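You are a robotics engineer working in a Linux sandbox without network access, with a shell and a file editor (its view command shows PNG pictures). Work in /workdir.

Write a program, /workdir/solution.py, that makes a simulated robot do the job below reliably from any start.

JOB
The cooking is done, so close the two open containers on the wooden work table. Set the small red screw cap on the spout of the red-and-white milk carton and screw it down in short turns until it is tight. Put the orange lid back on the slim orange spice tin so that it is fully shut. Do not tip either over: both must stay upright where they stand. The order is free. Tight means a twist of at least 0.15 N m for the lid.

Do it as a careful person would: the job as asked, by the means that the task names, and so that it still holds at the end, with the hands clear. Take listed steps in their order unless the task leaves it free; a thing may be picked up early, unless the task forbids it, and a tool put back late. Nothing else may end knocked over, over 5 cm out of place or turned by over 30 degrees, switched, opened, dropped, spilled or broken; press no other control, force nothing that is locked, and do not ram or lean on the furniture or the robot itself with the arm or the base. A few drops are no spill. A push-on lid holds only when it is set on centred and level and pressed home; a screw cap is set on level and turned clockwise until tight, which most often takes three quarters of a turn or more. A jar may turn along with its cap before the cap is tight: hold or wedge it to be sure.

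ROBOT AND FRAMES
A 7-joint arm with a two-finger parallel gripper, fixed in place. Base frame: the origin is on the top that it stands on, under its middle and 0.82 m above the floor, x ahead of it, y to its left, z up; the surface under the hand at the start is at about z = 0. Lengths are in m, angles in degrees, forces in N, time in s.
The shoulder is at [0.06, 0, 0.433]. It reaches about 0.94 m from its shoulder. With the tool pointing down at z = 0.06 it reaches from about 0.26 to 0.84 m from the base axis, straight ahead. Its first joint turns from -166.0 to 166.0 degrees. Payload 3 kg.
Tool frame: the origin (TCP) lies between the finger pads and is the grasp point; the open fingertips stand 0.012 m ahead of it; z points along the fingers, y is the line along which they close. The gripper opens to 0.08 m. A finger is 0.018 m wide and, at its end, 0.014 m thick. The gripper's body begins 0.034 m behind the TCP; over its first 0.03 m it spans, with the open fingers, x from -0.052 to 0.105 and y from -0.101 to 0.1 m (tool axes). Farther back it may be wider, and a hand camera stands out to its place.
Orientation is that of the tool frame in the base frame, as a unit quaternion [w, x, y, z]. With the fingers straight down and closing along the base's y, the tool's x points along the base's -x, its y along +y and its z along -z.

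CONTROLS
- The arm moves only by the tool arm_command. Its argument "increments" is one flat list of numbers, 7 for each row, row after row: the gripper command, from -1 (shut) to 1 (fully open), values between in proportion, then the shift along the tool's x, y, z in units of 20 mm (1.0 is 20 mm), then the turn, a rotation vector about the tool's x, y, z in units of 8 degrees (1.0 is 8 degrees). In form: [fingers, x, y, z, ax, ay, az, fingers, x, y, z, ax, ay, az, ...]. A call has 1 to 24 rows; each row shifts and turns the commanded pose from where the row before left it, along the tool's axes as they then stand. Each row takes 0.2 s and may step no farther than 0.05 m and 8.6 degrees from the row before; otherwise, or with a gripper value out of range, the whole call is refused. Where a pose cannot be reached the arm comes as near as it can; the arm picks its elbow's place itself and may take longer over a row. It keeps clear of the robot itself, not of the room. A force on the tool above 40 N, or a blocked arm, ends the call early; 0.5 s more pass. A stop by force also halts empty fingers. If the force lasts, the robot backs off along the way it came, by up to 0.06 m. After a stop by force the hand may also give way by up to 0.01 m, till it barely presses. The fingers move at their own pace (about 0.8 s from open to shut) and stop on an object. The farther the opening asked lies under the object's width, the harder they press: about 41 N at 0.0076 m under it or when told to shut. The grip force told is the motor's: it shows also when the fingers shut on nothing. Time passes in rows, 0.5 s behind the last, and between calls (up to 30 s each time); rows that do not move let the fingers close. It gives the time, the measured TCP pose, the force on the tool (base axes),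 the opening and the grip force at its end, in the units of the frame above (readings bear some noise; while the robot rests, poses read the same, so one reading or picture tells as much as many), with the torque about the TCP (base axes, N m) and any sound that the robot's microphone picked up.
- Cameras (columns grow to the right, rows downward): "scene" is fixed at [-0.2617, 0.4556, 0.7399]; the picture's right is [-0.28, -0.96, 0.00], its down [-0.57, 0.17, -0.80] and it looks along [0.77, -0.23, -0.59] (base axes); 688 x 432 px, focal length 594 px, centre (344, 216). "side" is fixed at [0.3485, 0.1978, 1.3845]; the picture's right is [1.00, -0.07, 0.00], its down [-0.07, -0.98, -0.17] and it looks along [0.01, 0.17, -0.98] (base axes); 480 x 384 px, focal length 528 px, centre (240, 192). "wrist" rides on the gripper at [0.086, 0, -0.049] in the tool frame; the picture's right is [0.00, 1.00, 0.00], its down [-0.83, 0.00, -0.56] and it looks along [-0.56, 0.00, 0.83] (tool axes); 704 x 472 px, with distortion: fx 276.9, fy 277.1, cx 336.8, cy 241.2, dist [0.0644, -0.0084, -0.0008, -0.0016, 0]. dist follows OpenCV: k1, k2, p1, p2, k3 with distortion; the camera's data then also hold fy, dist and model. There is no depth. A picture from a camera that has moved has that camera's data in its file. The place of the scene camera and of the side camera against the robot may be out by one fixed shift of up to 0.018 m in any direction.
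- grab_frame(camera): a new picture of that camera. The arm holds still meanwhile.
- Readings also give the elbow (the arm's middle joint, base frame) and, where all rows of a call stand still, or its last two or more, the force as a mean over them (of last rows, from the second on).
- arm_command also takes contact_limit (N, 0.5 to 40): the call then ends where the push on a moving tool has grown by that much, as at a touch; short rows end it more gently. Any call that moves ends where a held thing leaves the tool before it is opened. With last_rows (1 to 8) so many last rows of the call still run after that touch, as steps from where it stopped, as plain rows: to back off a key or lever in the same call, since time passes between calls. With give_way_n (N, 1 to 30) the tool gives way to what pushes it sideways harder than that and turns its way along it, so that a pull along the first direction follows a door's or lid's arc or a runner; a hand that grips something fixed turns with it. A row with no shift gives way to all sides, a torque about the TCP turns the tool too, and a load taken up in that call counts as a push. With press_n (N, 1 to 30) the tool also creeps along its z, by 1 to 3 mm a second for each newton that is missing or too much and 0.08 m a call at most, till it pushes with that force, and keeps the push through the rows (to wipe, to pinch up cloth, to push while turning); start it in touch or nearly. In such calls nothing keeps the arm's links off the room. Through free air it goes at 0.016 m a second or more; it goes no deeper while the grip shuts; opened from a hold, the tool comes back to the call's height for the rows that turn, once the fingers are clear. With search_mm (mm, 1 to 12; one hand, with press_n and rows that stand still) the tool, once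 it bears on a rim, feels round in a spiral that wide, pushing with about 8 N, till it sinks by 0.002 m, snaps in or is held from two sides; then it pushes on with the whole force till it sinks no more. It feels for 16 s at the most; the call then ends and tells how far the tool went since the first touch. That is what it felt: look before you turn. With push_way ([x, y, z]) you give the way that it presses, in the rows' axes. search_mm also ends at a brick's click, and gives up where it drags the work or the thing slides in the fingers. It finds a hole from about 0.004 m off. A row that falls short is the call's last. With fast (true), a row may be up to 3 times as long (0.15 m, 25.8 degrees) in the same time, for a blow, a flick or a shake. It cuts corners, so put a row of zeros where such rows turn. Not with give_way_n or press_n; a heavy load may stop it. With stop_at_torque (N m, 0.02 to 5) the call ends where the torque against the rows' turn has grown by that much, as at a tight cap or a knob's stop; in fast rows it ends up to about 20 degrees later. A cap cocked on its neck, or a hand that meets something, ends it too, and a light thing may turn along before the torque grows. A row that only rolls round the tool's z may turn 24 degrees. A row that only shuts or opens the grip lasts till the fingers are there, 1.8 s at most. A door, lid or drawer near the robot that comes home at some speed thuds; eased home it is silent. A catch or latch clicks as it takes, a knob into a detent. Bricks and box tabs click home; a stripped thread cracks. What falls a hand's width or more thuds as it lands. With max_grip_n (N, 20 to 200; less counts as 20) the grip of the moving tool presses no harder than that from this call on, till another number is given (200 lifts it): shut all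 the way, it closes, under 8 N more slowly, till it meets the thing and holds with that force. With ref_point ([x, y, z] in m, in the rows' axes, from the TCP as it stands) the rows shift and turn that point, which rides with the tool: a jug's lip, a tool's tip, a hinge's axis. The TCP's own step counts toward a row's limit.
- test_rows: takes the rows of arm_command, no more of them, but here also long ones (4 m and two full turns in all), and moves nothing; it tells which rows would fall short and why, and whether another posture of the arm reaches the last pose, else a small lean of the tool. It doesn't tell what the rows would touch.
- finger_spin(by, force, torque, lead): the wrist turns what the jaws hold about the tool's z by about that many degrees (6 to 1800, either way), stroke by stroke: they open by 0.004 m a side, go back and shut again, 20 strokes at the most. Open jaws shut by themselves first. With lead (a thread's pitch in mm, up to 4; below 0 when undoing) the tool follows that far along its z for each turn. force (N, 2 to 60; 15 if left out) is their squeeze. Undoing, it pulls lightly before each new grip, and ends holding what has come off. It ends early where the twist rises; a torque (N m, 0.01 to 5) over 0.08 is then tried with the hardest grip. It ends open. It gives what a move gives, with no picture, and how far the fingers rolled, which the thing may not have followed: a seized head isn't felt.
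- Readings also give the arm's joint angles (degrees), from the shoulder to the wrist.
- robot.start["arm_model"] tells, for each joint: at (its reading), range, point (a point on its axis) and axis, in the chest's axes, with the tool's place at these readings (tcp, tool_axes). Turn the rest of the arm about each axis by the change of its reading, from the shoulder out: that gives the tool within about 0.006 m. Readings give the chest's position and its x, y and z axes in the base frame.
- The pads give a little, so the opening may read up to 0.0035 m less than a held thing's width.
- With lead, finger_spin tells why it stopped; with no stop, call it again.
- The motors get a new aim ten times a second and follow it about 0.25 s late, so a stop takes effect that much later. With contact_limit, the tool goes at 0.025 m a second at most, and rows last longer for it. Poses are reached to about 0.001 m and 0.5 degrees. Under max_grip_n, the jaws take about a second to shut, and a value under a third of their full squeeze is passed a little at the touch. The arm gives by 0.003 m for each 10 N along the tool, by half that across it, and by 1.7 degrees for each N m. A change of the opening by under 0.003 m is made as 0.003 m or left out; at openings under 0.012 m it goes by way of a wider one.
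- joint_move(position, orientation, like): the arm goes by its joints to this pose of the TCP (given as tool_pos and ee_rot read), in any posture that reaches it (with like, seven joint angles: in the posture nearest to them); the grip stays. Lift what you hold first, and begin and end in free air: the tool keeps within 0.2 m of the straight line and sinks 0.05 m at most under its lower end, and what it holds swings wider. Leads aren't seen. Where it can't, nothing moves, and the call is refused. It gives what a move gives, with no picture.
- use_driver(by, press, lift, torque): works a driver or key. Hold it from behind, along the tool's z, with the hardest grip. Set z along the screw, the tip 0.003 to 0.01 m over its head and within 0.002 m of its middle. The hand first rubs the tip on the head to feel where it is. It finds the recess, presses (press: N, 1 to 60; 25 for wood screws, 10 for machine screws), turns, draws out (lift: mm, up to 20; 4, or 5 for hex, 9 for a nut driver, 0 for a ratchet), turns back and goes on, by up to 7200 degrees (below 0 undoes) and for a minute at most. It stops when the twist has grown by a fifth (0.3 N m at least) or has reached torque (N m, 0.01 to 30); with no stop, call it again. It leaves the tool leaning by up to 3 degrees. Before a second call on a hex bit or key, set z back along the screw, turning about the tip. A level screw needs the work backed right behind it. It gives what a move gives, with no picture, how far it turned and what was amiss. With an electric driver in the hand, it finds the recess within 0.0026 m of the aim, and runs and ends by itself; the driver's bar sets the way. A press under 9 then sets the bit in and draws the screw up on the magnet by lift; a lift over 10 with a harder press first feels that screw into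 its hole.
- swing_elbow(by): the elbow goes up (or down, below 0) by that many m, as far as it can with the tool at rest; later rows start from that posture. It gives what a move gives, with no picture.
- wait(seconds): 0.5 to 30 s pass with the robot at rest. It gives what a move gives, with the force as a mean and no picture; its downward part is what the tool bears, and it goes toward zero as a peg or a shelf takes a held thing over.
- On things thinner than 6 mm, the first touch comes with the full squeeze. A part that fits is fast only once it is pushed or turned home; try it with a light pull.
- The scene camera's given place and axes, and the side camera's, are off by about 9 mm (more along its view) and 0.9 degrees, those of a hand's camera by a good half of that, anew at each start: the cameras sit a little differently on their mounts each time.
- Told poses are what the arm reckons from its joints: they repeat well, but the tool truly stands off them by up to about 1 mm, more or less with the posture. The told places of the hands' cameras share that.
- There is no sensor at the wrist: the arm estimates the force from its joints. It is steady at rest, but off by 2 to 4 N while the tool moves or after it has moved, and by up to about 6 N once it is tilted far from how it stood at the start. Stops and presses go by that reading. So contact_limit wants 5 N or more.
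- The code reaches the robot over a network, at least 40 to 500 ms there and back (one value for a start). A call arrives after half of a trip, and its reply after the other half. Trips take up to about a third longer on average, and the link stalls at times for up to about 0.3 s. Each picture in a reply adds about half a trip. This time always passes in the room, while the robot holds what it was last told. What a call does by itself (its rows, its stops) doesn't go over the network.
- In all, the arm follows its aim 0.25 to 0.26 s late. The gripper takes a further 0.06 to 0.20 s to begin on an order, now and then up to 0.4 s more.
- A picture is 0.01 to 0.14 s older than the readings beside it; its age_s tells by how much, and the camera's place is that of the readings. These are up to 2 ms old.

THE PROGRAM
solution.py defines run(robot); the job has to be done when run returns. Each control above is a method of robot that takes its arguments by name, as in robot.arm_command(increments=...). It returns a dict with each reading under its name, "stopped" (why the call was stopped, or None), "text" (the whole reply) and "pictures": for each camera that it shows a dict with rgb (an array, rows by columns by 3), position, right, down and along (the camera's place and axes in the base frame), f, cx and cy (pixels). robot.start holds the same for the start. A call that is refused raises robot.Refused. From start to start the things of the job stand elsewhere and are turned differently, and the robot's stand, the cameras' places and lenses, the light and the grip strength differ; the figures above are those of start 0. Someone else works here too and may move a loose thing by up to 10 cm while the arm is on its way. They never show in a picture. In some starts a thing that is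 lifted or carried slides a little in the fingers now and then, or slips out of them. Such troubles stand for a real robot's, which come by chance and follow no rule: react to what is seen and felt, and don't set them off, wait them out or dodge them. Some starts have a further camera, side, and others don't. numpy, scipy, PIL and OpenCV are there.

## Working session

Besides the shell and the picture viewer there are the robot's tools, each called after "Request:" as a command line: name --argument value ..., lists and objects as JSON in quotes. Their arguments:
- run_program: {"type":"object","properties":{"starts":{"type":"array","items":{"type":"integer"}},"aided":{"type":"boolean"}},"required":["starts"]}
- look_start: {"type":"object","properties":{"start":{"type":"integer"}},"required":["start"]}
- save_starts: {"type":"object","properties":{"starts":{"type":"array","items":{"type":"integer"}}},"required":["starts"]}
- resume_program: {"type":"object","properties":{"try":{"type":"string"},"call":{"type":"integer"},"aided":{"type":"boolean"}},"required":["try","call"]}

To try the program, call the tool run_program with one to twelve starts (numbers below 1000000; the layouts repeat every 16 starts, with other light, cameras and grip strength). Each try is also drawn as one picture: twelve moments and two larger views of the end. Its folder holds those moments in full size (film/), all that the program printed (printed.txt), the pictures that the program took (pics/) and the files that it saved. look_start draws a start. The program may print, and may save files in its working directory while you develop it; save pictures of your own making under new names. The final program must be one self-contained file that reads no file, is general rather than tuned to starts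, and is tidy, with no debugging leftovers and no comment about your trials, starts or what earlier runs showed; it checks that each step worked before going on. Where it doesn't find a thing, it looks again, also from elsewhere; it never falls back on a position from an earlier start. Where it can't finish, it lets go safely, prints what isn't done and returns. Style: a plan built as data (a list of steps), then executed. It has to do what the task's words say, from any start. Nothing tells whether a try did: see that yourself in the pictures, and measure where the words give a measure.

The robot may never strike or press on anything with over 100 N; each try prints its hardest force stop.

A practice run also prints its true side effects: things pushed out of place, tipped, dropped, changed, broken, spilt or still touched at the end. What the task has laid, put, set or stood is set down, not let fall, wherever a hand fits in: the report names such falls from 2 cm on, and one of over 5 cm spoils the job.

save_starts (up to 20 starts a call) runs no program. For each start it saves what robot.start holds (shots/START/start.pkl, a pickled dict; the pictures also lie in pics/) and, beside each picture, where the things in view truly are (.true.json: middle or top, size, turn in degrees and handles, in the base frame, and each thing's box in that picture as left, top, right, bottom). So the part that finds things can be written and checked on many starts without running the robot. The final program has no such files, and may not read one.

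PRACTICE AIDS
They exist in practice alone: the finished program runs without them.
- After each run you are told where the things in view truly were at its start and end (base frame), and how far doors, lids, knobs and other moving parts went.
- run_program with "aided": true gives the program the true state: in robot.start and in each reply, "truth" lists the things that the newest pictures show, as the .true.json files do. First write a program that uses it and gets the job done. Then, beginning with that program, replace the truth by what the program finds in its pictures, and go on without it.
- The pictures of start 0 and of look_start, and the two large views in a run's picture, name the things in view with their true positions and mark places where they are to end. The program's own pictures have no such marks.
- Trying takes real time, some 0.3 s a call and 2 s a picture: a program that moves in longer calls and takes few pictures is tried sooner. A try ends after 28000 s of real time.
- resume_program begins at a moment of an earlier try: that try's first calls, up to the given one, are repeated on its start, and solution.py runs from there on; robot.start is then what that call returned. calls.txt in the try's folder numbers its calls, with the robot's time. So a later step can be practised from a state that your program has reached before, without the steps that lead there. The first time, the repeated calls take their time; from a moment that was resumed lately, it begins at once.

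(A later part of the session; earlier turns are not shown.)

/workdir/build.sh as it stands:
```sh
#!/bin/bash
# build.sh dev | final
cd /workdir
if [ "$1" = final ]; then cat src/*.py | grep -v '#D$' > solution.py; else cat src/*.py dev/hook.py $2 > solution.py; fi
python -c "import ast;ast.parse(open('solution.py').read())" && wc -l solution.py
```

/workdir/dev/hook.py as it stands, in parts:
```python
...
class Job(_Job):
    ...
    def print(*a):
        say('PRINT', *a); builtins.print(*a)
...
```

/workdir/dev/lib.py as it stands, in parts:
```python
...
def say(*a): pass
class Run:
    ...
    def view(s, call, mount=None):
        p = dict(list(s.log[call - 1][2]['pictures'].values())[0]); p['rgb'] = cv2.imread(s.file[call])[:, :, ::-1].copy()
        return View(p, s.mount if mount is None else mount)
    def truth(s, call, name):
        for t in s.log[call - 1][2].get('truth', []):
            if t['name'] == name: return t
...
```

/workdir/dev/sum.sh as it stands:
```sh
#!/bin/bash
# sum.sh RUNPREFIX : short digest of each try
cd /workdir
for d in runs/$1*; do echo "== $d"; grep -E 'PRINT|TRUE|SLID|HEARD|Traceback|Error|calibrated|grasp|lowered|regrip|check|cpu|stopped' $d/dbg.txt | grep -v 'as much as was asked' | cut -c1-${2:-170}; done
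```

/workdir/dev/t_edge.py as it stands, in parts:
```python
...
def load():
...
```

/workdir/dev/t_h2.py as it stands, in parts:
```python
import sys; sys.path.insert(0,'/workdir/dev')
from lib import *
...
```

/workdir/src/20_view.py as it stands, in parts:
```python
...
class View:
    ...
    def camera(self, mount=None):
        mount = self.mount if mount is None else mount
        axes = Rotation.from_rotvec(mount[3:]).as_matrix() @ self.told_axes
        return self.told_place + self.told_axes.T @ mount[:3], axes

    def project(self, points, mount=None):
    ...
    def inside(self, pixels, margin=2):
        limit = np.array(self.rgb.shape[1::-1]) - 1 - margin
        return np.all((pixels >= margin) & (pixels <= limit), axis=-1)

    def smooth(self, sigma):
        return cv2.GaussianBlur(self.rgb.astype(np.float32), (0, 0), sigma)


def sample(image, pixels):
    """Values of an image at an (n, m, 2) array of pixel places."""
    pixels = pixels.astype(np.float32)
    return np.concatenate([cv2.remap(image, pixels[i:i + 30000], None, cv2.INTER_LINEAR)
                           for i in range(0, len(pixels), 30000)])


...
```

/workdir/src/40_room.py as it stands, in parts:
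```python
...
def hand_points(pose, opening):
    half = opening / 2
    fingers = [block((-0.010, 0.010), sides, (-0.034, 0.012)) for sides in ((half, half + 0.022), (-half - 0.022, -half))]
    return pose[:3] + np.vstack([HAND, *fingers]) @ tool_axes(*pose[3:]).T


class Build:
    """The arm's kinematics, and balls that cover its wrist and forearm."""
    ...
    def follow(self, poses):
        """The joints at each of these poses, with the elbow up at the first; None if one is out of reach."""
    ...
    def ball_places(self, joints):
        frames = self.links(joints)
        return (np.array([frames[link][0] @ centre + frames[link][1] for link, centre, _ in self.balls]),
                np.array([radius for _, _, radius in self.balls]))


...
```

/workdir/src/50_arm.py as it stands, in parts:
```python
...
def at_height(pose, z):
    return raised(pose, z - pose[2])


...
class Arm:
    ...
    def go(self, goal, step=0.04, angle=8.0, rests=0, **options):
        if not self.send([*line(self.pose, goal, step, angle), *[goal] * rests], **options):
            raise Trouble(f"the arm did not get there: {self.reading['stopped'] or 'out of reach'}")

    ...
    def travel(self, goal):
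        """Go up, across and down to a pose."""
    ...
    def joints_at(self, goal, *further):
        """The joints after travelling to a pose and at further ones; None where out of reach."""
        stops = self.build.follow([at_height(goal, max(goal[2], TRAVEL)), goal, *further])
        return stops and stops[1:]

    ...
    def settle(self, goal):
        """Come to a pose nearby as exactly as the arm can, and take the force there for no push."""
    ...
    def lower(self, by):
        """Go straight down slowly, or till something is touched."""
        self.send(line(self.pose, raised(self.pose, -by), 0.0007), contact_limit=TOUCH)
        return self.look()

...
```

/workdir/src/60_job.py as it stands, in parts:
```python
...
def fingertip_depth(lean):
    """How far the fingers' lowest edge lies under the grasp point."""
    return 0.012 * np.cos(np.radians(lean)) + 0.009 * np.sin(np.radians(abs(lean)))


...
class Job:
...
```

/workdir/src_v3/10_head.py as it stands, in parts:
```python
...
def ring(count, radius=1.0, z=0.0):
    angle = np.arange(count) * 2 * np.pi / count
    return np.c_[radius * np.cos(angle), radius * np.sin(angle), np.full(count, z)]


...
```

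```bash
cd /workdir; for s in 18 20 22 24 25; do dev/sum.sh 025_start$s 190 | grep -vE 'regrip|check|calibrated'; done; grep -h -E 'TRUE SLIDE|SLID to' runs/025_start{26,29,23,31,16,21,30}/dbg.txt | cut -c1-150
```

```text
== runs/025_start18
[25]   grasp [0.     0.     0.0135 0.    ] -5.340790309421891
[52]    lowered [ 0.0003 -0.0008  0.1931] [-0.9, 0.2, 0.7] part [0.506, 0.337, 0.199] tilt 0 cont [0.506, 0.337] yaw -120.0 tilt 0 rel -36.0 [16.3, 23.7, 20.0, 125.4, -14.4, 33.0, -16.9]
[217]    TRUE MOVE lid [0.504 0.334 0.196] -> [0.512 0.337 0.197] tilt 3
[218]    TRUE MOVE lid [0.512 0.337 0.197] -> [0.504 0.335 0.196] tilt 0
[233]   grasp [0.     0.     0.0135 0.    ] 76.61648850235552
[246]    stopped: stopped in row 8: the held thing left the tool; the commanded pose is now the measured one [0.4525, 0.4817, 0.168] [ 0.4519  0.4809  0.27   76.6165  0.    ] [-1.0, -1.0, 0.
[247] PRINT Could not pick up the lid: the arm did not get there: stopped in row 8: the held thing left the tool; the commanded pose is now the measured one
[258]   grasp [0.     0.     0.0135 0.    ] 76.48580958930435
[268] PRINT Could not pick up the lid: the lid is no longer where it was
[276]   grasp [0.     0.     0.0135 0.    ] 76.41499899052349
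[289]    TRUE SLIDE cinnamon tin lid [-0.5 -0.3  6.1 28.8  0.   0.1] -> [ 0.5 -0.8  6.7 14.6  0.   0.3] z 0.262
[294]    SLID to [-0.4421 -0.     15.0066  0.0437]
[306]    lowered [0.0001 0.0003 0.0965] [1.6, -1.1, 2.8] part [0.618, 0.478, 0.104] tilt 0 cont [0.619, 0.479] yaw 134.0 tilt 0 rel -51.0 [29.0, 60.4, 15.6, 74.6, -18.0, 47.4, -18.6]
[314]    HEARD snap
[336] PRINT Both containers are closed.
[336] cpu 12.88914379
== runs/025_start20
[5] PRINT Could not calibrate the hand's camera: the looks at the spout do not agree
[30]   grasp [-0.0008  0.      0.0147 -8.    ] 148.78547711703698
[57]    lowered [ 0.0009 -0.0001  0.1944] [2.7, -1.7, -3.4] part [0.189, 0.257, 0.199] tilt 0 cont [0.189, 0.256] yaw -81.0 tilt 0 rel 153.0 [46.7, -11.5, 20.0, 171.1, 3.1, 27.6, -20.3]
[193]   grasp [0.     0.     0.0135 0.    ] 76.85398156052798
[206]    HEARD thud
[206]    TRUE MOVE cinnamon tin lid [0.417 0.446 0.007] -> [0.417 0.446 0.017] tilt 0
[206]    stopped: stopped in row 13: the held thing left the tool; the commanded pose is now the measured one [0.4172, 0.4456, 0.2583] [ 0.4173  0.4458  0.27   76.854   0.    ] [1.2, -0.3, -
[207]    TRUE MOVE cinnamon tin lid [0.417 0.446 0.017] -> [0.417 0.446 0.007] tilt 0
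[207] PRINT Could not pick up the lid: the arm did not get there: stopped in row 13: the held thing left the tool; the commanded pose is now the measured one
[218]   grasp [0.     0.     0.0135 0.    ] 76.90061907899249
[231]    TRUE SLIDE cinnamon tin lid [-0.7  0.3  6.1 23.1  0.  -0.3] -> [-0.5  0.5  6.   7.1  0.  -0.3] z 0.263
[245]    lowered [-0.0003  0.001   0.0972] [2.1, -0.9, 1.5] part [0.298, 0.389, 0.104] tilt 0 cont [0.298, 0.388] yaw 115.0 tilt 0 rel -25.0 [41.3, 27.6, 12.4, 141.3, -27.0, 13.4, -3.7]
[251]    HEARD snap
[271] PRINT Both containers are closed.
[271] cpu 14.510492397
== runs/025_start22
[25]   grasp [ -0.0024  -0.0226   0.0167 -25.    ] -61.19788575648829
[40]    HEARD thud
[40]    TRUE MOVE lid [ 0.42  -0.068  0.26 ] -> [ 0.488 -0.148  0.015] tilt 121
[40]    stopped: stopped in row 11: the held thing left the tool; the commanded pose is now the measured one [0.3263, -0.052, 0.2703] [  0.3212  -0.0505   0.27    20.6604 -25.1886] [1.0, 1.7
[41]    TRUE MOVE lid [ 0.488 -0.148  0.015] -> [ 0.536 -0.171  0.035] tilt 103
[41] PRINT Could not set the cap on the spout: the arm did not get there: stopped in row 11: the held thing left the tool; the commanded pose is now the measured one
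[42]    TRUE MOVE lid [ 0.536 -0.171  0.035] -> [ 0.572 -0.189  0.008] tilt 170
[58]   grasp [ -0.0014   0.       0.0154 -14.    ] 21.736958392044166
[85]    lowered [ 0.0005 -0.0004  0.1978] [-0.9, 2.1, 3.3] part [0.315, -0.053, 0.204] tilt 180 cont [0.316, -0.052] yaw -6.0 tilt 0 rel 20.0 [-72.3, -44.5, 83.0, 167.9, 54.6, 52.7, -60.9]
[99]    lowered [0.002  0.     0.1976] [0.4, 2.2, 2.8] part [0.317, -0.052, 0.204] tilt 180 cont [0.316, -0.052] yaw -6.0 tilt 0 rel 19.0 [-72.4, -43.1, 82.6, 167.7, 53.3, 51.9, -59.8]
[111]    lowered [-0.0007 -0.0009  0.1975] [-0.9, 0.6, 1.4] part [0.314, -0.053, 0.204] tilt 180 cont [0.316, -0.052] yaw -6.0 tilt 0 rel 20.0 [-73.1, -47.8, 84.3, 167.7, 57.2, 55.5, -62.9]
[125]    lowered [0.0001 0.0013 0.1977] [0.4, 2.3, 1.2] part [0.315, -0.051, 0.204] tilt 180 cont [0.316, -0.052] yaw -6.0 tilt 0 rel 19.0 [-72.7, -46.8, 83.9, 167.6, 56.6, 54.9, -61.9]
[139]    lowered [ 0.0004 -0.002   0.1976] [0.4, 1.7, 2.9] part [0.315, -0.054, 0.204] tilt 180 cont [0.316, -0.052] yaw -6.0 tilt 0 rel 20.0 [-73.1, -45.3, 83.4, 167.7, 55.2, 53.6, -61.6]
[140] PRINT Could not set the cap on the spout: the cap does not go onto the carton
[159]   grasp [ -0.0014   0.       0.0154 -14.    ] 26.807168651166965
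[180]    TRUE SLIDE lid [  1.1   0.5  10.4  -6.9 179.  -14.3] -> [  2.9  -0.1  10.5   5.1 179.  -14.3] z 0.244
[181]    SLID to [ -0.3446   0.      10.8981 -14.0836]
[182]    TRUE SLIDE lid [  2.9  -0.1  10.5   5.1 179.  -14.3] -> [  3.    0.2  10.3  -5.7 170.  -24. ] z 0.206
[190]    lowered [ 0.0002 -0.0003  0.2023] [0.8, 2.5, 4.9] part [0.313, -0.054, 0.204] tilt 179 cont [0.316, -0.052] yaw -6.0 tilt 0 rel 19.0 [-34.0, -15.3, 29.1, 171.9, 3.1, 34.9, -25.3]
[202]    lowered [0.0042 0.0004 0.2013] [0.0, 1.5, 3.4] part [0.317, -0.052, 0.204] tilt 180 cont [0.316, -0.052] yaw -6.0 tilt 0 rel 21.0 [-33.1, -14.5, 28.0, 171.5, 2.7, 34.4, -24.9]
[214]    lowered [-0.0006 -0.0001  0.2006] [-0.2, 2.1, 3.7] part [0.312, -0.053, 0.204] tilt 180 cont [0.316, -0.052] yaw -6.0 tilt 0 rel 21.0 [-72.6, -45.5, 83.8, 168.0, 56.1, 53.3, -61.6]
[217]    SLID to [  0.0846   0.       9.1871 -14.0836]
[226]    lowered [-0.0001  0.0011  0.2015] [0.1, 0.8, 5.4] part [0.313, -0.051, 0.204] tilt 179 cont [0.316, -0.052] yaw -6.0 tilt 0 rel 22.0 [-72.8, -44.5, 83.9, 167.8, 55.1, 52.7, -61.0]
[228]    TRUE SLIDE lid [  4.2   0.3   7.7  -0.1 179.  -14.1] -> [  3.8  -0.3  10.8  -0.1 180.  -14. ] z 0.237
[229]    SLID to [ -0.4837   0.      11.4525 -14.0836]
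[238]    lowered [ 0.0029 -0.0016  0.2012] [0.5, 1.7, 3.4] part [0.315, -0.055, 0.204] tilt 179 cont [0.316, -0.052] yaw -6.0 tilt 0 rel 22.0 [-73.1, -42.5, 82.8, 167.5, 52.5, 51.3, -59.7]
[239] PRINT Could not set the cap on the spout: the cap does not go onto the carton
[258]   grasp [ -0.0014   0.       0.0154 -14.    ] 26.707284549939768
[289]    lowered [ 0.0007 -0.0004  0.1978] [0.9, 1.8, 1.2] part [0.316, -0.053, 0.204] tilt 179 cont [0.316, -0.052] yaw -6.0 tilt 0 rel 22.0 [-72.4, -44.6, 83.1, 167.9, 54.3, 52.8, -60.5]
[303]    lowered [0.0029 0.0006 0.1979] [0.9, 2.2, 2.1] part [0.318, -0.052, 0.204] tilt 179 cont [0.316, -0.052] yaw -6.0 tilt 0 rel 22.0 [-72.3, -43.3, 82.8, 167.7, 53.2, 51.8, -59.7]
[305]    TRUE SLIDE lid [  0.2  -0.    9.4  -0.  179.  -14.3] -> [  0.   -0.2  11.7  -0.  179.  -14.3] z 0.241
[306]    SLID to [ -0.8897   0.       9.8302 -14.1734]
[315]    lowered [-0.0016 -0.0008  0.1988] [0.7, 2.4, 3.3] part [0.312, -0.053, 0.204] tilt 180 cont [0.316, -0.052] yaw -6.0 tilt 0 rel 22.0 [-73.3, -45.0, 84.6, 168.0, 56.0, 52.8, -61.9]
[331]    lowered [-0.0003  0.0019  0.1989] [0.6, 1.0, 1.6] part [0.314, -0.051, 0.204] tilt 180 cont [0.316, -0.052] yaw -6.0 tilt 0 rel 22.0 [-72.8, -44.4, 84.5, 167.9, 55.2, 52.3, -60.4]
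[334]    SLID to [  0.4589   0.       4.4902 -14.1734]
[341]    TRUE SLIDE lid [  2.8  -0.2   4.2   0.3 180.  -14.4] -> [  3.4   0.8   0.7   0.2 180.  -14.4] z 0.204
[343]    lowered [ 0.0027 -0.0017  0.1999] [0.1, 1.4, 1.3] part [0.317, -0.054, 0.204] tilt 180 cont [0.316, -0.052] yaw -6.0 tilt 0 rel 22.0 [-75.1, -41.8, 85.9, 167.4, 54.2, 49.6, -60.1]
[344] PRINT Could not set the cap on the spout: the cap does not go onto the carton
[354]    TRUE MOVE lid [ 0.571 -0.193  0.015] -> [ 0.573 -0.193  0.006] tilt 180
[363]   grasp [ -0.0014   0.       0.0154 -14.    ] 26.45441516603283
[385]    SLID to [  0.7498   0.       9.9204 -13.7348]
[392]    TRUE SLIDE lid [  2.    0.6  10.1  -0.4 180.  -13.9] -> [  3.3   0.4   6.   -0.5 180.  -13.8] z 0.204
[394]    lowered [0.0033 0.0003 0.1998] [-0.3, 0.9, 1.1] part [0.318, -0.052, 0.204] tilt 180 cont [0.316, -0.052] yaw -6.0 tilt 0 rel 21.0 [-21.7, -12.7, 14.3, 171.5, -3.8, 33.7, -20.2]
[397]    SLID to [  1.8936   0.       5.2409 -13.7348]
[408]    TRUE SLIDE lid [  4.3  -0.1   4.1   0.5 180.  -13.8] -> [  5.9   0.1  -2.1   0.5 180.  -13.8] z 0.204
[410]    lowered [0.0046 0.0009 0.1961] [0.6, 1.0, 3.4] part [0.319, -0.052, 0.204] tilt 180 cont [0.316, -0.052] yaw -6.0 tilt 0 rel 22.0 [-22.0, -10.2, 14.3, 171.2, -5.7, 31.5, -18.6]
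[423] PRINT Could not screw the cap tight: the cap does not sit on the carton
[445] PRINT Could not pick up the cap: the cap is nowhere to be seen
[458]   grasp [0.     0.     0.0135 0.    ] 31.82462934420447
[471]    TRUE SLIDE cinnamon tin lid [ 0.6  0.5  6.  58.2  0.   0.2] -> [ 0.2  0.2  6.2 46.3  0.   0.1] z 0.263
[484]    lowered [ 0.0007 -0.0002  0.0974] [-0.8, 0.9, 2.6] part [0.787, 0.086, 0.104] tilt 0 cont [0.787, 0.086] yaw 102.0 tilt 0 rel -22.0 [5.0, 58.6, 2.3, 76.0, -2.7, 45.2, -28.3]
[492]    HEARD snap
[518] cpu 48.800179113000006
== runs/025_start24
[25]   grasp [-0.0008  0.      0.0147 -8.    ] 139.8282141004541
[52]    lowered [0.0005 0.0004 0.1937] [1.0, -3.0, -0.3] part [0.212, 0.3, 0.199] tilt 1 cont [0.212, 0.299] yaw -161.0 tilt 0 rel -116.0 [39.4, -4.0, 25.3, 162.9, -2.7, 27.9, -17.5]
[175]   grasp [0.     0.     0.0135 0.    ] 76.79359341769984
[185] PRINT Could not pick up the lid: the lid is no longer where it was
[193]   grasp [0.     0.     0.0135 0.    ] 76.83672234213014
[203] PRINT Could not pick up the lid: the lid is no longer where it was
[211]   grasp [0.     0.     0.0135 0.    ] 76.78106343181338
[219] PRINT Could not pick up the lid: the lid is no longer where it was
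[227]   grasp [0.     0.     0.0135 0.    ] 76.79913079654804
[237] PRINT Could not pick up the lid: the lid is no longer where it was
[245]   grasp [0.     0.     0.0135 0.    ] 76.81094038192586
[275]    lowered [0.0001 0.0003 0.0969] [0.7, 0.0, 3.5] part [0.535, 0.544, 0.104] tilt 0 cont [0.535, 0.544] yaw 160.0 tilt 0 rel -26.0 [45.9, 56.6, 3.8, 80.0, -4.9, 43.3, -24.0]
[283]    HEARD snap
[305] PRINT Both containers are closed.
[305] cpu 18.138887196
== runs/025_start25
[25]   grasp [ -0.0014  -0.0226   0.0154 -14.    ] 173.44166387811575
[53]    lowered [-0.0002  0.0005  0.1938] [-1.2, 0.6, 6.1] part [0.421, 0.285, 0.199] tilt 1 cont [0.42, 0.285] yaw 85.0 tilt 0 rel -61.0 [44.7, 14.0, -4.8, 135.7, -6.8, 43.3, -18.7]
[224]   grasp [0.001  0.     0.0146 8.    ] 221.7259999797122
[234] PRINT Could not pick up the lid: the lid is no longer where it was
[242]   grasp [-0.001   0.      0.0146 -8.    ] 76.74931477449847
[273]    lowered [0.0005 0.0007 0.0968] [0.3, 0.0, 1.9] part [0.53, 0.349, 0.104] tilt 0 cont [0.53, 0.348] yaw 157.0 tilt 0 rel -31.0 [52.5, 41.2, -15.1, 110.7, 9.9, 37.3, -36.6]
[281]    HEARD snap
[297] PRINT Both containers are closed.
[297] cpu 18.196540239
[222]    TRUE SLIDE cinnamon tin lid [ 0.2 -0.2  6.7 93.3  0.   0.3] -> [  0.5  -0.7   6.1 112.3   0.    0.3] z 0.264
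[226]    TRUE SLIDE cinnamon tin lid [  0.7   0.3   7.7 -71.6   0.    7.9] -> [  0.5  -0.    7.8 -81.6   0.    7.9] z 0.263
[228]    TRUE SLIDE cinnamon tin lid [  0.5  -0.    7.8 -81.6   0.    7.9] -> [  0.2  -0.3   8.1 -71.    1.    8.5] z 0.261
[227]    SLID to [ -2.1492   0.      14.3558 -20.1383]
[249]    TRUE SLIDE cinnamon tin lid [ -0.4   0.6   9.1 -81.6   0.  -20.1] -> [  1.2   1.1   7.2 -72.8   0.  -20. ] z 0.103
```

```bash
cd /workdir && grep -B5 'no longer' runs/025_start{18,24,25}/dbg.txt | grep close | cut -c1-170; sed -n 1,16p runs/025_start20/dbg.txt | cut -c1-200; grep -E '^\[2(0[5-9]|1[0-9])\]' runs/025_start18/dbg.txt | cut -c1-220; python dev/lib.py 025_start24 4 1.5 230,160,450,400 181 183 185 219
```

```text
runs/025_start18/dbg.txt-[262]    close lid [ 0.4539  0.4789 -0.    ] 0.83 err [-1.1 -1.1] tool [ 0.4524  0.4784  0.1338 76.3327  0.199 ]
runs/025_start18/dbg.txt-[264]    close lid [ 0.4547  0.4796 -0.0001] 0.54 err [-0.3 -0.4] tool [ 0.4548  0.4789  0.0742 76.3548  0.1998]
runs/025_start18/dbg.txt-[266]    close lid [ 0.4547  0.4798 -0.    ] 0.36 err [-0.3 -0.2] tool [ 0.4554  0.4799  0.0347 76.3201  0.2043]
runs/025_start18/dbg.txt-[268]    close lid [ 0.4547  0.4794 -0.    ] 0.29 err [-0.3 -0.6] tool [ 0.4554  0.4797  0.0137 76.3262  0.1987]
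runs/025_start24/dbg.txt-[179]    close lid [ 0.4515  0.4819 -0.    ] 0.75 err [-1.5  0.9] tool [ 0.4509  0.4803  0.1328 76.6566 -0.0161]
runs/025_start24/dbg.txt-[181]    close lid [ 0.4518  0.4826 -0.0001] 0.54 err [-1.2  1.6] tool [ 0.4517  0.4818  0.0739 76.6832 -0.0017]
runs/025_start24/dbg.txt-[183]    close lid [ 0.4514  0.4822 -0.    ] 0.35 err [-1.6  1.2] tool [ 0.4525  0.4829  0.0359 76.6696 -0.0231]
runs/025_start24/dbg.txt-[185]    close lid [ 0.4527  0.4818 -0.    ] 0.22 err [-0.3  0.8] tool [ 0.4523  0.4818  0.0135 76.6554 -0.0109]
runs/025_start24/dbg.txt-[197]    close lid [ 0.4514  0.4821 -0.    ] 0.7 err [-1.6  1.1] tool [ 0.451   0.481   0.1336 76.9899 -0.0396]
runs/025_start24/dbg.txt-[199]    close lid [ 0.4516  0.4819 -0.0001] 0.5 err [-1.4  0.9] tool [ 0.4521  0.4818  0.0732 76.9936 -0.0442]
runs/025_start24/dbg.txt-[201]    close lid [ 0.4516  0.4823 -0.    ] 0.35 err [-1.4  1.3] tool [ 0.4522  0.4813  0.0357 76.9946 -0.0354]
runs/025_start24/dbg.txt-[203]    close lid [ 0.4527  0.482  -0.    ] 0.27 err [-0.3  1. ] tool [ 0.4527  0.4821  0.0134 76.988  -0.0304]
runs/025_start24/dbg.txt-[215]    close lid [ 0.4517  0.4818 -0.    ] 0.71 err [-1.3  0.8] tool [ 0.4507  0.48    0.1329 76.8884 -0.0395]
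runs/025_start24/dbg.txt-[217]    close lid [ 0.4519  0.4822 -0.0001] 0.54 err [-1.1  1.2] tool [ 0.4515  0.4815  0.073  76.8675 -0.0284]
runs/025_start24/dbg.txt-[219]    close lid [ 0.4521  0.4822 -0.    ] 0.29 err [-0.9  1.2] tool [ 0.4517  0.4814  0.0354 76.8572 -0.0608]
runs/025_start24/dbg.txt-[231]    close lid [ 0.4514  0.482  -0.    ] 0.84 err [-1.6  1. ] tool [ 0.4521  0.4806  0.1338 76.6062 -0.1609]
runs/025_start24/dbg.txt-[233]    close lid [ 0.4521  0.4819 -0.0001] 0.55 err [-0.9  0.9] tool [ 0.4518  0.482   0.0734 76.6539 -0.1108]
runs/025_start24/dbg.txt-[235]    close lid [ 0.4519  0.4823 -0.    ] 0.34 err [-1.1  1.3] tool [ 0.4526  0.4818  0.0357 76.618  -0.1631]
runs/025_start24/dbg.txt-[237]    close lid [ 0.4528  0.4812 -0.    ] 0.25 err [-0.2  0.2] tool [ 0.4518  0.4825  0.0137 76.6236 -0.1098]
runs/025_start25/dbg.txt-[228]    close lid [ 0.4168  0.4459 -0.    ] 0.76 err [-0.2  0.9] tool [  0.419    0.4448   0.1345 221.7978   8.4169]
runs/025_start25/dbg.txt-[230]    close lid [ 0.4171  0.4453 -0.0001] 0.65 err [0.1 0.3] tool [  0.4176   0.4452   0.0744 221.7812   8.4052]
runs/025_start25/dbg.txt-[232]    close lid [ 0.4178  0.4446 -0.0001] 0.46 err [ 0.8 -0.4] tool [  0.4174   0.4455   0.0364 221.7826   8.3636]
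runs/025_start25/dbg.txt-[234]    close lid [ 0.4178  0.4456 -0.0001] 0.29 err [0.8 0.6] tool [  0.4175   0.445    0.0147 221.7727   8.4038]
[1] STEP calibrate the hand's camera 0.0
[1]   look for carton from [  0.2276   0.3043   0.42    53.1995 -10.    ]
[3]    recognise carton 0.47 [0.1859 0.2559 0.0064] 1.0 err [-2.1 -0.1]
[3]    recognise tin 1.0 [0.2951 0.3863 0.0089] 0.84 err [-2.9 -0.7]
[3]    recognise cap 0.94 [ 0.3423  0.2264 -0.0043] 1.0 err [3.3 0.4]
[3]    recognise lid 0.98 [0.4183 0.4479 0.0023] 0.91 err [1.3 2.9]
[5]    spout [(array([0.1909, 0.2505, 0.007 ]), np.float64(0.18888888888888888))]
[5] PRINT Could not calibrate the hand's camera: the looks at the spout do not agree
[6] STEP calibrate the hand's camera 4.8
[6]   look for carton from [  0.2234   0.3074   0.42    53.9994 -10.    ]
[8]    recognise carton 0.46 [0.1857 0.2559 0.0068] 0.99 err [-2.3 -0.1]
[8]    recognise tin 1.0 [0.2949 0.3862 0.0091] 0.89 err [-3.1 -0.8]
[8]    recognise cap 1.0 [ 0.3411  0.2263 -0.0018] 1.0 err [2.1 0.3]
[8]    recognise lid 0.98 [ 0.4197  0.449  -0.0007] 0.93 err [2.7 4. ]
[10]    spout [(array([0.1843, 0.2545, 0.0054]), np.float64(1.0))]
[12]    spout [(array([0.1845, 0.2602, 0.0042]), np.float64(1.0))]
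[205]       heading 33.6 0.57 tool [ 0.5034  0.337   0.2072 80.9858  0.2262] 22.4 0.18 part [0.504, 0.337, 0.196] tilt 0 cont [0.504, 0.337] yaw -146.0 tilt 0 rel 53.0
[205]     step 7.0 followed 6.3 along 3
[215]       heading 32.8 0.58 tool [ 0.5038  0.3351  0.2077 80.4856 -0.0826] 1.0 -0.11 part [0.504, 0.335, 0.196] tilt 1 cont [0.504, 0.336] yaw -147.0 tilt 0 rel 54.0
[217]    TRUE MOVE lid [0.504 0.334 0.196] -> [0.512 0.337 0.197] tilt 3
[217] STEP check the cap 212.6
[218]    TRUE MOVE lid [0.512 0.337 0.197] -> [0.504 0.335 0.196] tilt 0
[219]       flange [ 0.5032  0.3343 -0.    ] 0.62 err [-0.8 -0.7]
[219]       underside 0.1901 1.0 1.0 part [0.504, 0.335, 0.196] tilt 0 cont [0.504, 0.335] yaw -120.0 tilt 0 rel 54.0
```

View /workdir/v/a.png

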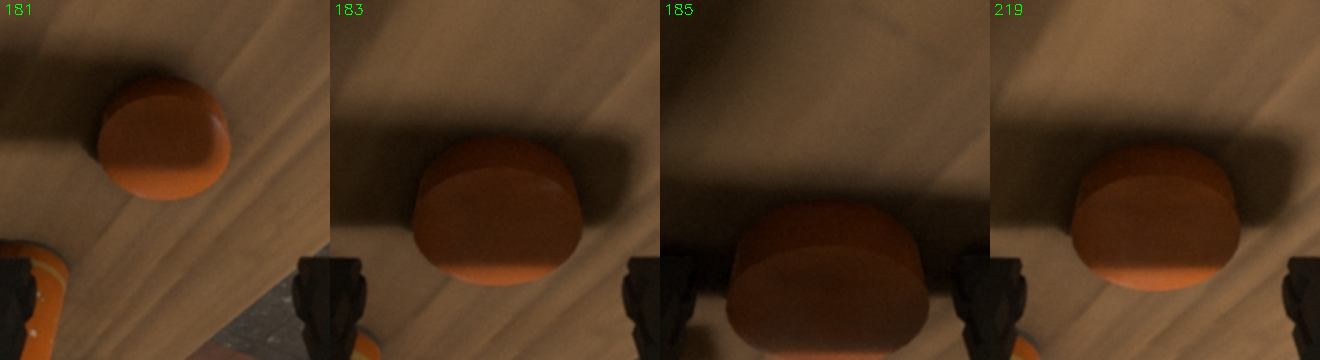

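```bash
cd /workdir && python - <<'E'
import sys; sys.path.insert(0,'/workdir/dev')
from lib import *
ims=[]
for name,n,calls in (('025_start22','lid',None),('024_start9','lid',None),('025_start24','lid',None)):
    r=Run(name); k=0
    for c in r.file:
        t=r.truth(c,n)
        if not t or t['centre'][2]>0.008: continue
        v=r.view(c); p=np.array(t['centre']); d=np.linalg.norm(v.camera()[0]-p)
        if d>0.4 or (name!='025_start24' and t['tilt']<170): continue
        px=v.project(p); h=int(0.025*277/d)
        if not v.inside(px,h): continue
        x,y=px.astype(int); im=cv2.resize(v.rgb[y-h:y+h,x-h:x+h,::-1],(160,160),interpolation=cv2.INTER_CUBIC)
        im=np.clip(im*1.6,0,255).astype(np.uint8)
        cv2.putText(im,'%d d%.2f'%(c,d),(2,12),0,0.4,(0,255,0),1); ims.append(im); k+=1
        if k==(10 if name=='025_start22' else 6 if name=='024_start9' else 8): break
while len(ims)%8: ims.append(ims[0]*0)
cv2.imwrite('v/a.png',np.vstack([np.hstack(ims[i:i+8]) for i in range(0,len(ims),8)]))
E
```

```text
(no output)
```

View /workdir/v/a.png

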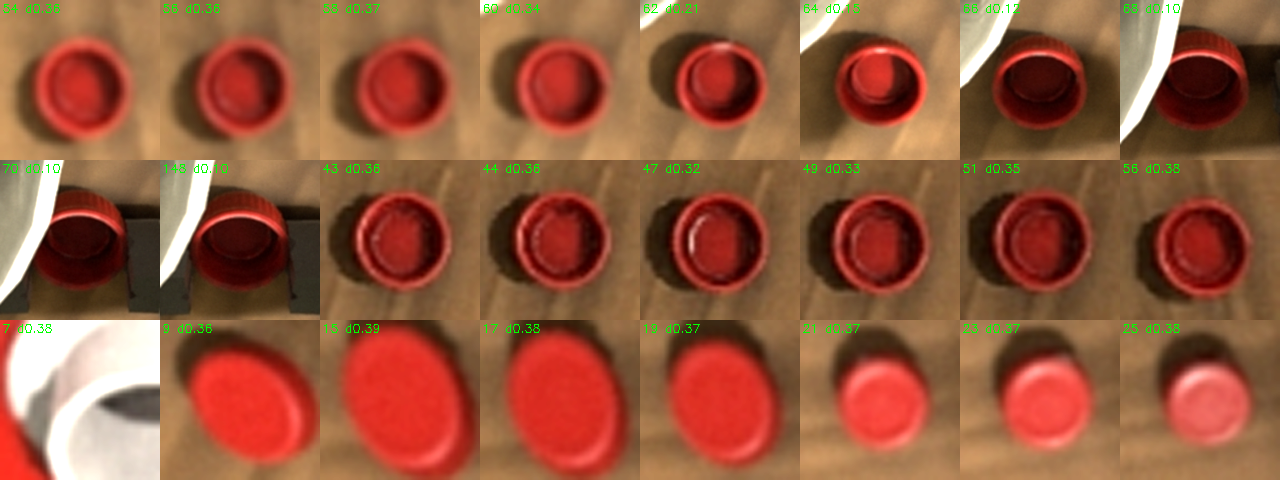

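```bash
cd /workdir && cp -r src src_v4 && cat dev/res.py; cat > dev/x_lean.py <<'E'

def _run(robot):
    job = Job(robot); arm = job.arm
    arm.opening = 0.04
    place = np.array([0.40, 0.38])
    for lean, yaw in ((38, 135), (50, 135), (-55, 45+180-90), (-65, 135), (-75, 135)):
        pose = np.r_[place, 0.10, yaw, lean]
        ok = arm.joints_at(pose, at_height(pose, 0.01))
        say('lean', lean, ok)
        if not ok: continue
        arm.travel(pose)
        pts = hand_points(pose, 0.04); low = pose[2] - pts[:, 2].min()
        c, r = arm.build.ball_places(np.array(arm.reading['joint angles'])); lowb = pose[2] - (c[:, 2] - r).min()
        arm.settle(at_height(pose, max(low, lowb) + 0.012))
        arm.lower(0.03)
        print('lean', lean, 'model', round(low, 4), 'balls', round(lowb, 4), 'tips', round(fingertip_depth(lean), 4), 'stopped at', arm.seen, arm.reading['wrist_force'], arm.reading['torque'])
        arm.go(at_height(pose, 0.12))
E
./build.sh dev dev/x_lean.py; python - <<'E'
import sys; sys.path.insert(0,'/workdir/dev')
from lib import *
st=pickle.load(open('shots/5/start.pkl','rb')); b=Build(st)
for lean in (38,50,-55,-65,-75):
    print(lean,[y for y in range(-45,241,15) if b.follow([np.r_[0.4,0.38,0.27,y,lean],np.r_[0.4,0.38,0.02,y,lean]])])
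E
```

```text
# ---- resume helper
def resumed(robot, start, run_name):
    """A Job on a resumed robot, with the state of an earlier run."""
    import glob
    st = pickle.load(open('/workdir/shots/%d/start.pkl' % start, 'rb'))
    tap = Tap(robot)
    rep = robot.start if 'joint angles' in robot.start else tap.wait(seconds=0.5)
    tap.start = {**st, **{k: v for k, v in rep.items() if k not in ('pictures', 'chest position', 'chest axes')}}
    job = Job(tap)
    d = pickle.load(open(glob.glob('/workdir/runs/%s*' % run_name)[0] + '/log.pkl', 'rb'))
    job.arm.mount, job.calibrated = d['mount'], True
    return job
def dev(fn):
    def run(robot):
        try: fn(robot)
        except Exception: say(traceback.format_exc()); print(traceback.format_exc())
        finally:
            open('dbg.txt', 'w').write('\n'.join(LINES) + '\n')
            j = JOBS[-1]
            pickle.dump(dict(log=LOG, mount=j.arm.mount, clutter=j.table.clutter, feet=j.table.feet), open('log.pkl', 'wb'))
    return run
1315 solution.py
38 [60, 75, 90, 105, 120, 135, 150, 165, 180, 195, 210, 225, 240]
50 [75, 90, 105, 120, 135, 150, 165, 180, 195, 210, 225, 240]
-55 [-45, -30, -15, 0, 15, 30, 45, 60, 75, 90, 105, 120, 135, 150, 165, 180, 195, 210]
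-65 [-45, -30, -15, 0, 15, 30, 45, 60, 75, 90, 105, 120, 135, 150, 165, 180, 195, 210]
-75 [-45, -30, -15, 0, 15, 90, 105, 120, 135, 150, 165, 180, 195, 210]
```

Request:
run_program --starts '[5]' --aided true

```text
start 5: the program ran to its end; ended at 46 s after 27 calls; force stops 0; side effects: milk is still touched; picture: runs/026_start5/film.png
truly, at the start (base frame, m): milk carton middle [0.197, 0.322, 0.099], turned -152.0 degrees; cinnamon tin middle [0.602, 0.488, 0.054], turned -18.0 degrees; glazed bowl middle [0.47, 0.166, 0.025], turned -42.0 degrees; lid middle [0.375, 0.262, 0.006], turned 135.0 degrees; green-banded coffee cup middle [0.574, 0.239, 0.029], turned 165.0 degrees; unshelled almond middle [0.366, 0.082, 0.015], turned -131.0 degrees; unshelled almond middle [0.389, 0.06, 0.015], turned -137.0 degrees; unshelled almond middle [0.418, 0.034, 0.015], turned -135.0 degrees; coffee mill wheel middle [0.633, -0.082, 0.183], turned to 0.0 degrees (shut 0.0, open 360.0); unshelled almond middle [0.331, 0.048, 0.015], turned -131.0 degrees; unshelled almond middle [0.358, 0.024, 0.015], turned -145.0 degrees; almond basket middle [0.357, 0.025, 0.015], turned -135.0 degrees; chocolate box middle [0.689, 0.385, 0.05], turned -127.0 degrees; unshelled almond middle [0.38, -0.001, 0.015], turned -131.0 degrees; cinnamon tin lid middle [0.453, 0.481, 0.007], turned 135.0 degrees; unshelled almond middle [0.299, 0.017, 0.015], turned -126.0 degrees
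truly, at the end (base frame, m): milk carton middle [0.197, 0.322, 0.099], turned -152.0 degrees; cinnamon tin middle [0.602, 0.488, 0.054], turned -18.0 degrees; cinnamon tin lid middle [0.453, 0.481, 0.007], turned 135.0 degrees; lid middle [0.375, 0.262, 0.006], turned 135.0 degrees; left table drawer middle [0.464, 0.363, -0.13], slid to 0.0 (shut 0.0, open 0.328); glazed bowl middle [0.47, 0.166, 0.025], turned -42.0 degrees; green-banded coffee cup middle [0.574, 0.239, 0.029], turned 165.0 degrees; chocolate box middle [0.689, 0.385, 0.05], turned -127.0 degrees; unshelled almond middle [0.366, 0.082, 0.015], turned -131.0 degrees; unshelled almond middle [0.389, 0.06, 0.015], turned -137.0 degrees; unshelled almond middle [0.331, 0.048, 0.015], turned -131.0 degrees; unshelled almond middle [0.418, 0.034, 0.015], turned -135.0 degrees; almond basket middle [0.357, 0.025, 0.015], turned -135.0 degrees; unshelled almond middle [0.358, 0.024, 0.015], turned -145.0 degrees; unshelled almond middle [0.299, 0.017, 0.015], turned -126.0 degrees; unshelled almond middle [0.38, -0.001, 0.015], turned -131.0 degrees
truly, parts that move: coffee mill wheel turns from 0 (shut) to 360 (open) degrees: 0 at the start, 0 to 0 on the way, 0 at the end; left table drawer slides from 0 (shut) to 328 (open) mm: 0 at the start, 0 to 0 on the way, 0 at the end
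lean 38 model 0.0287 balls -0.0804 tips 0.015 stopped at [  0.4009   0.3795   0.0199 134.8236  37.6726] [-0.4, 1.1, 4.0] [-0.24, -0.25, -0.09]
lean 50 model 0.0519 balls -0.0543 tips 0.0146 stopped at [  0.4005   0.3798   0.0414 134.9436  49.7261] [0.4, -0.4, 3.7] [-0.16, -0.12, -0.12]
Traceback (most recent call last):
  File "solution.py", line 1291, in run
    _run(Tap(robot))
    ~~~~^^^^^^^^^^^^
  File "solution.py", line 1312, in _run
    arm.settle(at_height(pose, max(low, lowb) + 0.012))
    ~~~~~~~~~~^^^^^^^^^^^^^^^^^^^^^^^^^^^^^^^^^^^^^^^^^
  File "solution.py", line 649, in settle
    self.go(goal, 0.01, rests=2)
    ~~~~~~~^^^^^^^^^^^^^^^^^^^^^
  File "solution.py", line 609, in go
    raise Trouble(f"the arm did not get there: {self.reading['stopped'] or 'out of reach'}")
<run_path>.Trouble: the arm did not get there: stopped in row 8: the arm was blocked; the commanded pose is now the measured one
```

View /workdir/runs/026_start5/film.png

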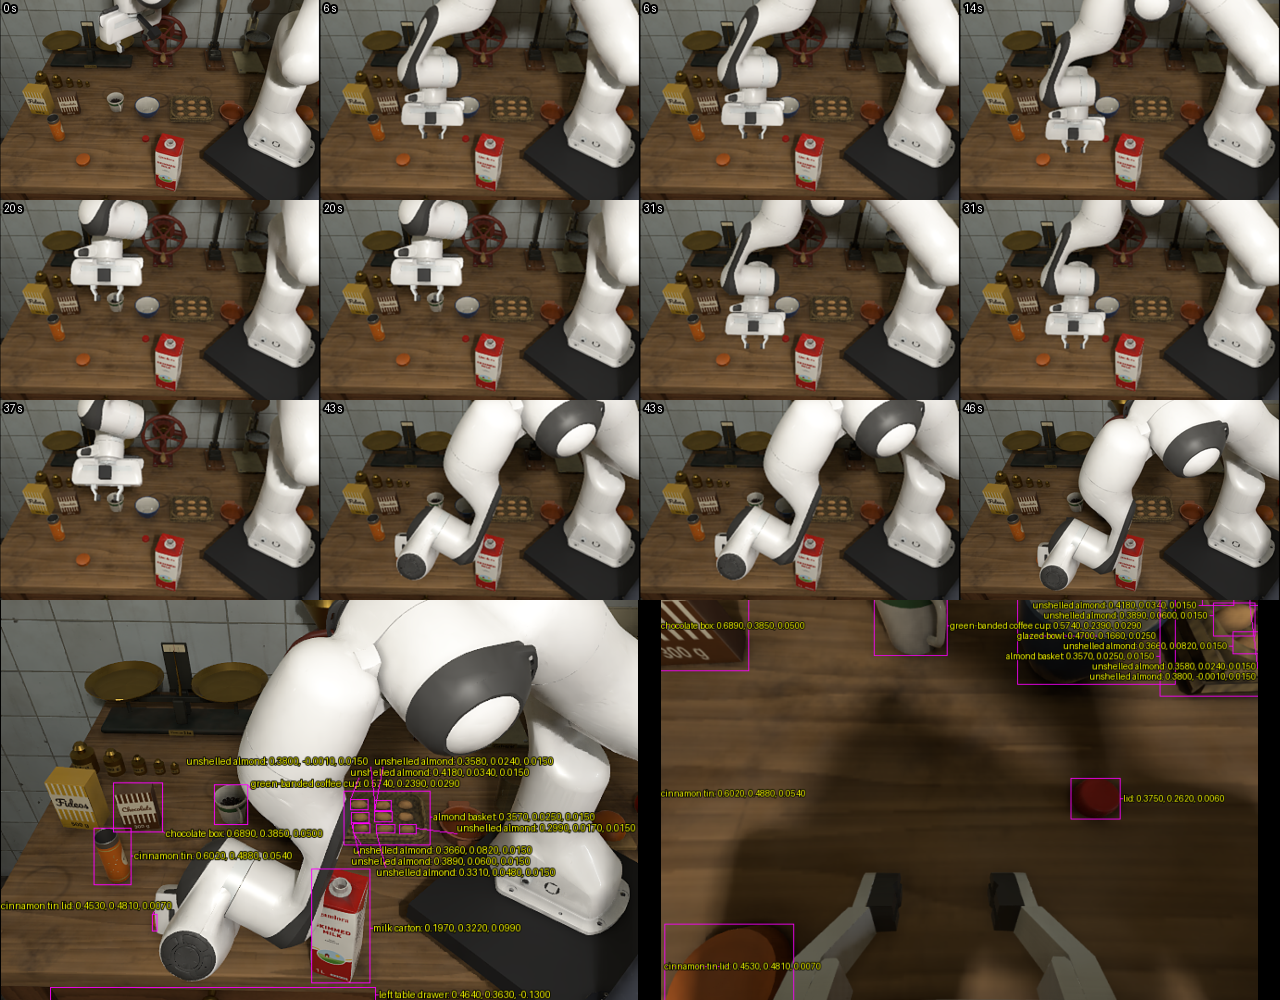

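```bash
cd /workdir && cut -c1-250 runs/026_start5/dbg.txt | head -30
```

```text
[1] lean 38 [array([  37.0458,   36.1048,    3.1414,  123.3611,   60.0688,   42.653 , -148.6285]), array([  35.909 ,   50.2566,    4.8012,  115.0332,   63.9914,   38.5689, -155.2813])]
[7]    stopped: stopped in row 13: the force on the tool changed by as much as was asked; the commanded pose now lies on the row's line, as far along as the tool got [0.4007, 0.3796, 0.0193] [  0.4      0.38     0.0107 135.      38.    ] [-0.4, 1.1, 
[9] PRINT lean 38 model 0.0287 balls -0.0804 tips 0.015 stopped at [  0.4009   0.3795   0.0199 134.8236  37.6726] [-0.4, 1.1, 4.0] [-0.24, -0.25, -0.09]
[10] lean 50 [array([  33.5285,   39.5962,    2.0284,  119.712 ,   64.2769,   55.2209, -154.6244]), array([  32.9693,   53.5824,    2.9792,  110.9959,   66.8173,   52.1923, -160.0589])]
[17]    stopped: stopped in row 15: the force on the tool changed by as much as was asked; the commanded pose now lies on the row's line, as far along as the tool got [0.4008, 0.3796, 0.0412] [  0.4      0.38     0.0339 135.      50.    ] [0.4, -0.4,
[19] PRINT lean 50 model 0.0519 balls -0.0543 tips 0.0146 stopped at [  0.4005   0.3798   0.0414 134.9436  49.7261] [0.4, -0.4, 3.7] [-0.16, -0.12, -0.12]
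[20] lean -55 [array([ 64.2083,  42.8217,  -1.5098, 114.9706, -59.2069,  63.4224, -24.0537]), array([ 64.5476,  56.5621,  -2.2531, 106.1233, -60.7897,  60.3469, -19.6805])]
[22]    swing from [84.3, 20.9, -21.5, 123.8, -48.4, 67.6, -40.1] [  0.4    0.38   0.27 135.   -55.  ]
[24]    swing to [84.3, 21.0, -21.5, 123.8, -48.3, 67.6, -40.2] [  0.4003   0.3797   0.2699 135.0162 -54.8189]
[26]    stopped: stopped in row 8: the arm was blocked; the commanded pose is now the measured one [0.4011, 0.3818, 0.0509] [  0.4      0.38     0.0294 135.     -55.    ] [-0.4, -0.7, 0.1]
[27] Traceback (most recent call last):
  File "solution.py", line 1291, in run
    _run(Tap(robot))
    ~~~~^^^^^^^^^^^^
  File "solution.py", line 1312, in _run
    arm.settle(at_height(pose, max(low, lowb) + 0.012))
    ~~~~~~~~~~^^^^^^^^^^^^^^^^^^^^^^^^^^^^^^^^^^^^^^^^^
  File "solution.py", line 649, in settle
    self.go(goal, 0.01, rests=2)
    ~~~~~~~^^^^^^^^^^^^^^^^^^^^^
  File "solution.py", line 609, in go
    raise Trouble(f"the arm did not get there: {self.reading['stopped'] or 'out of reach'}")
<run_path>.Trouble: the arm did not get there: stopped in row 8: the arm was blocked; the commanded pose is now the measured one

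[27] cpu 0.416109233
```

```bash
cd /workdir && cat > dev/t_bare.py <<'E'
import sys; sys.path.insert(0,'/workdir/dev')
from lib import *
import time
def sweep(views):
    first, images = views[0], [view.smooth(0.8) for view in views]
    height, width = first.rgb.shape[:2]
    grid = np.stack(np.meshgrid(np.arange(0, width, 2), np.arange(0, height, 2)), -1)
    own, place, rays = images[0][::2, ::2], first.camera()[0], first.rays(grid.reshape(-1, 2))
    rays = (rays / -np.minimum(rays[:, 2:], -0.05)).reshape(*own.shape)
    drops = 1 / np.linspace(1 / (place[2] + 0.02), 1 / (place[2] - 0.21), 80)
    costs = np.empty((len(drops), *own.shape[:2]), np.float32)
    for i, drop in enumerate(drops):
        points = (place + drop * rays).astype(np.float32)
        differences = [np.abs(sample(image, view.project(points)) - own).sum(2) for view, image in zip(views[1:], images[1:])]
        costs[i] = cv2.blur(np.mean(differences, 0), (5, 5))
    best, least = costs.argmin(0), costs.min(0)
    rival = np.where(np.abs(np.arange(len(drops))[:, None, None] - best) > 3, costs, np.inf).min(0)
    points = place + drops[best][..., None] * rays
    # wide window
    wide=np.stack([cv2.blur(c,(9,9)) for c in costs[:12]])
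    return points, rival, least, best, wide, drops, place, rays
ims=[]
for name,calls in (('025_start22',(54,56,58)),('024_start9',(56,58,60)),('025_start24',(171,173,175)),('025_start31',(21,23,25))):
    r=Run(name); vs=[r.view(c) for c in calls]
    p,rival,least,best,wide,drops,place,rays=sweep(vs)
    a=vs[0].rgb[::2,::2,::-1].copy(); b=a.copy(); c=a.copy()
    b[(np.abs(p[...,2])<0.008)&(rival>1.2*least+0.3)]=(0,255,0)
    m=(np.abs(p[...,2])<0.008).astype(np.float32); c[cv2.blur(m,(9,9))>0.6]=(0,255,0)
    ims.append(np.hstack([a,b,c]))
cv2.imwrite('v/a.png',np.vstack(ims))
E
python dev/t_bare.py
```

```text
(no output)
```

View /workdir/v/a.png

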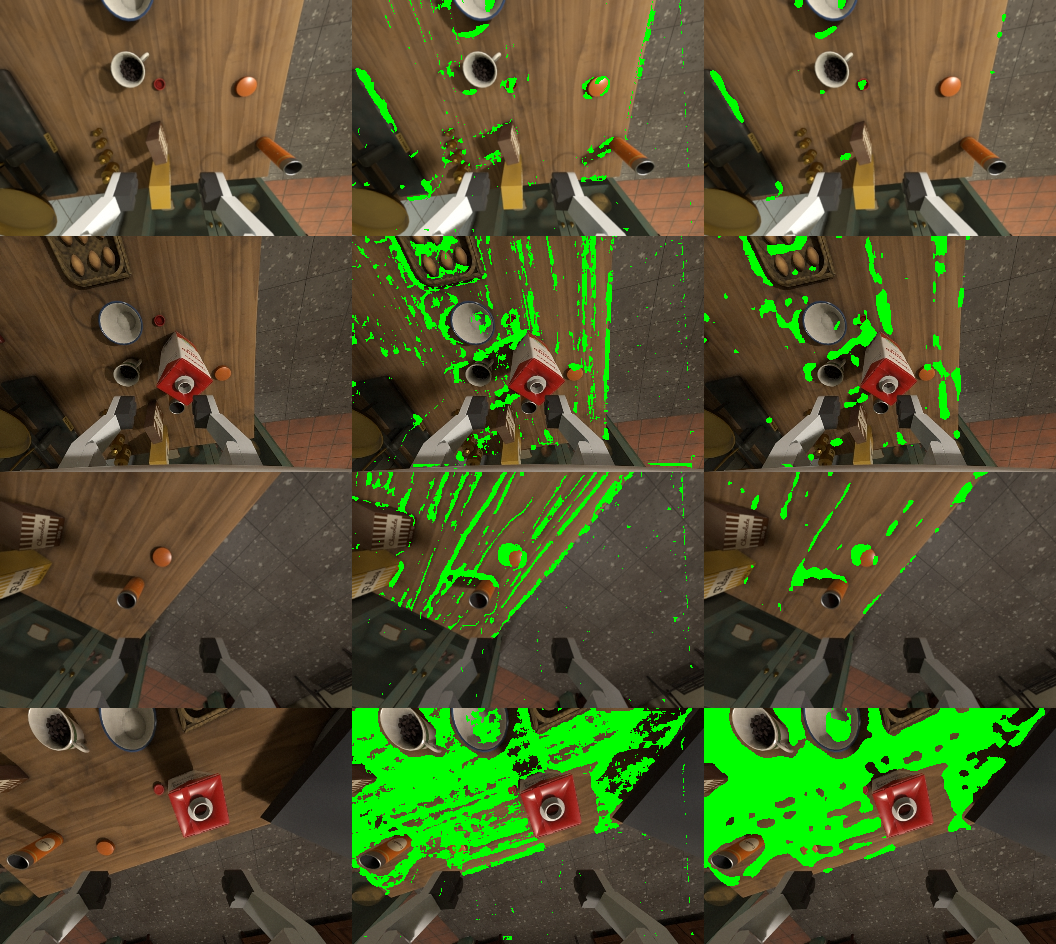

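```bash
cd /workdir && cat > dev/t_wood.py <<'E'
import sys; sys.path.insert(0,'/workdir/dev')
from lib import *
ims=[]
for d in sorted(glob.glob('/workdir/runs/02[45]*')):
    r=Run(d); L=open(d+'/dbg.txt').read()
    import re
    c=int(re.search(r'\[(\d+)\]   grasp',L).group(1))-4
    v=r.view(c); foot=np.r_[r.truth(c,'lid')['centre'][:2],0]
    rgb=v.smooth(1.5); ratios=((rgb[...,1:]+3)/(rgb[...,:1]+3))
    ref=np.median(sample(ratios,v.project(foot+np.r_[ring(24,0.04),ring(24,0.07)])[None])[0],0)
    m=(np.abs(ratios-ref)<[0.09,0.13]).all(2)
    a=v.rgb[:,:,::-1].copy(); a[m]=a[m]//2+np.uint8([0,110,0]); a=cv2.resize(a,(256,172),interpolation=cv2.INTER_AREA)
    cv2.putText(a,'%s %.2f %.2f'%(d[-7:],*ref),(2,12),0,0.4,(0,255,255),1); ims.append(a)
while len(ims)%5: ims.append(ims[0]*0)
cv2.imwrite('v/a.png',np.vstack([np.hstack(ims[i:i+5]) for i in range(0,len(ims),5)]))
E
python dev/t_wood.py
```

```text
(no output)
```

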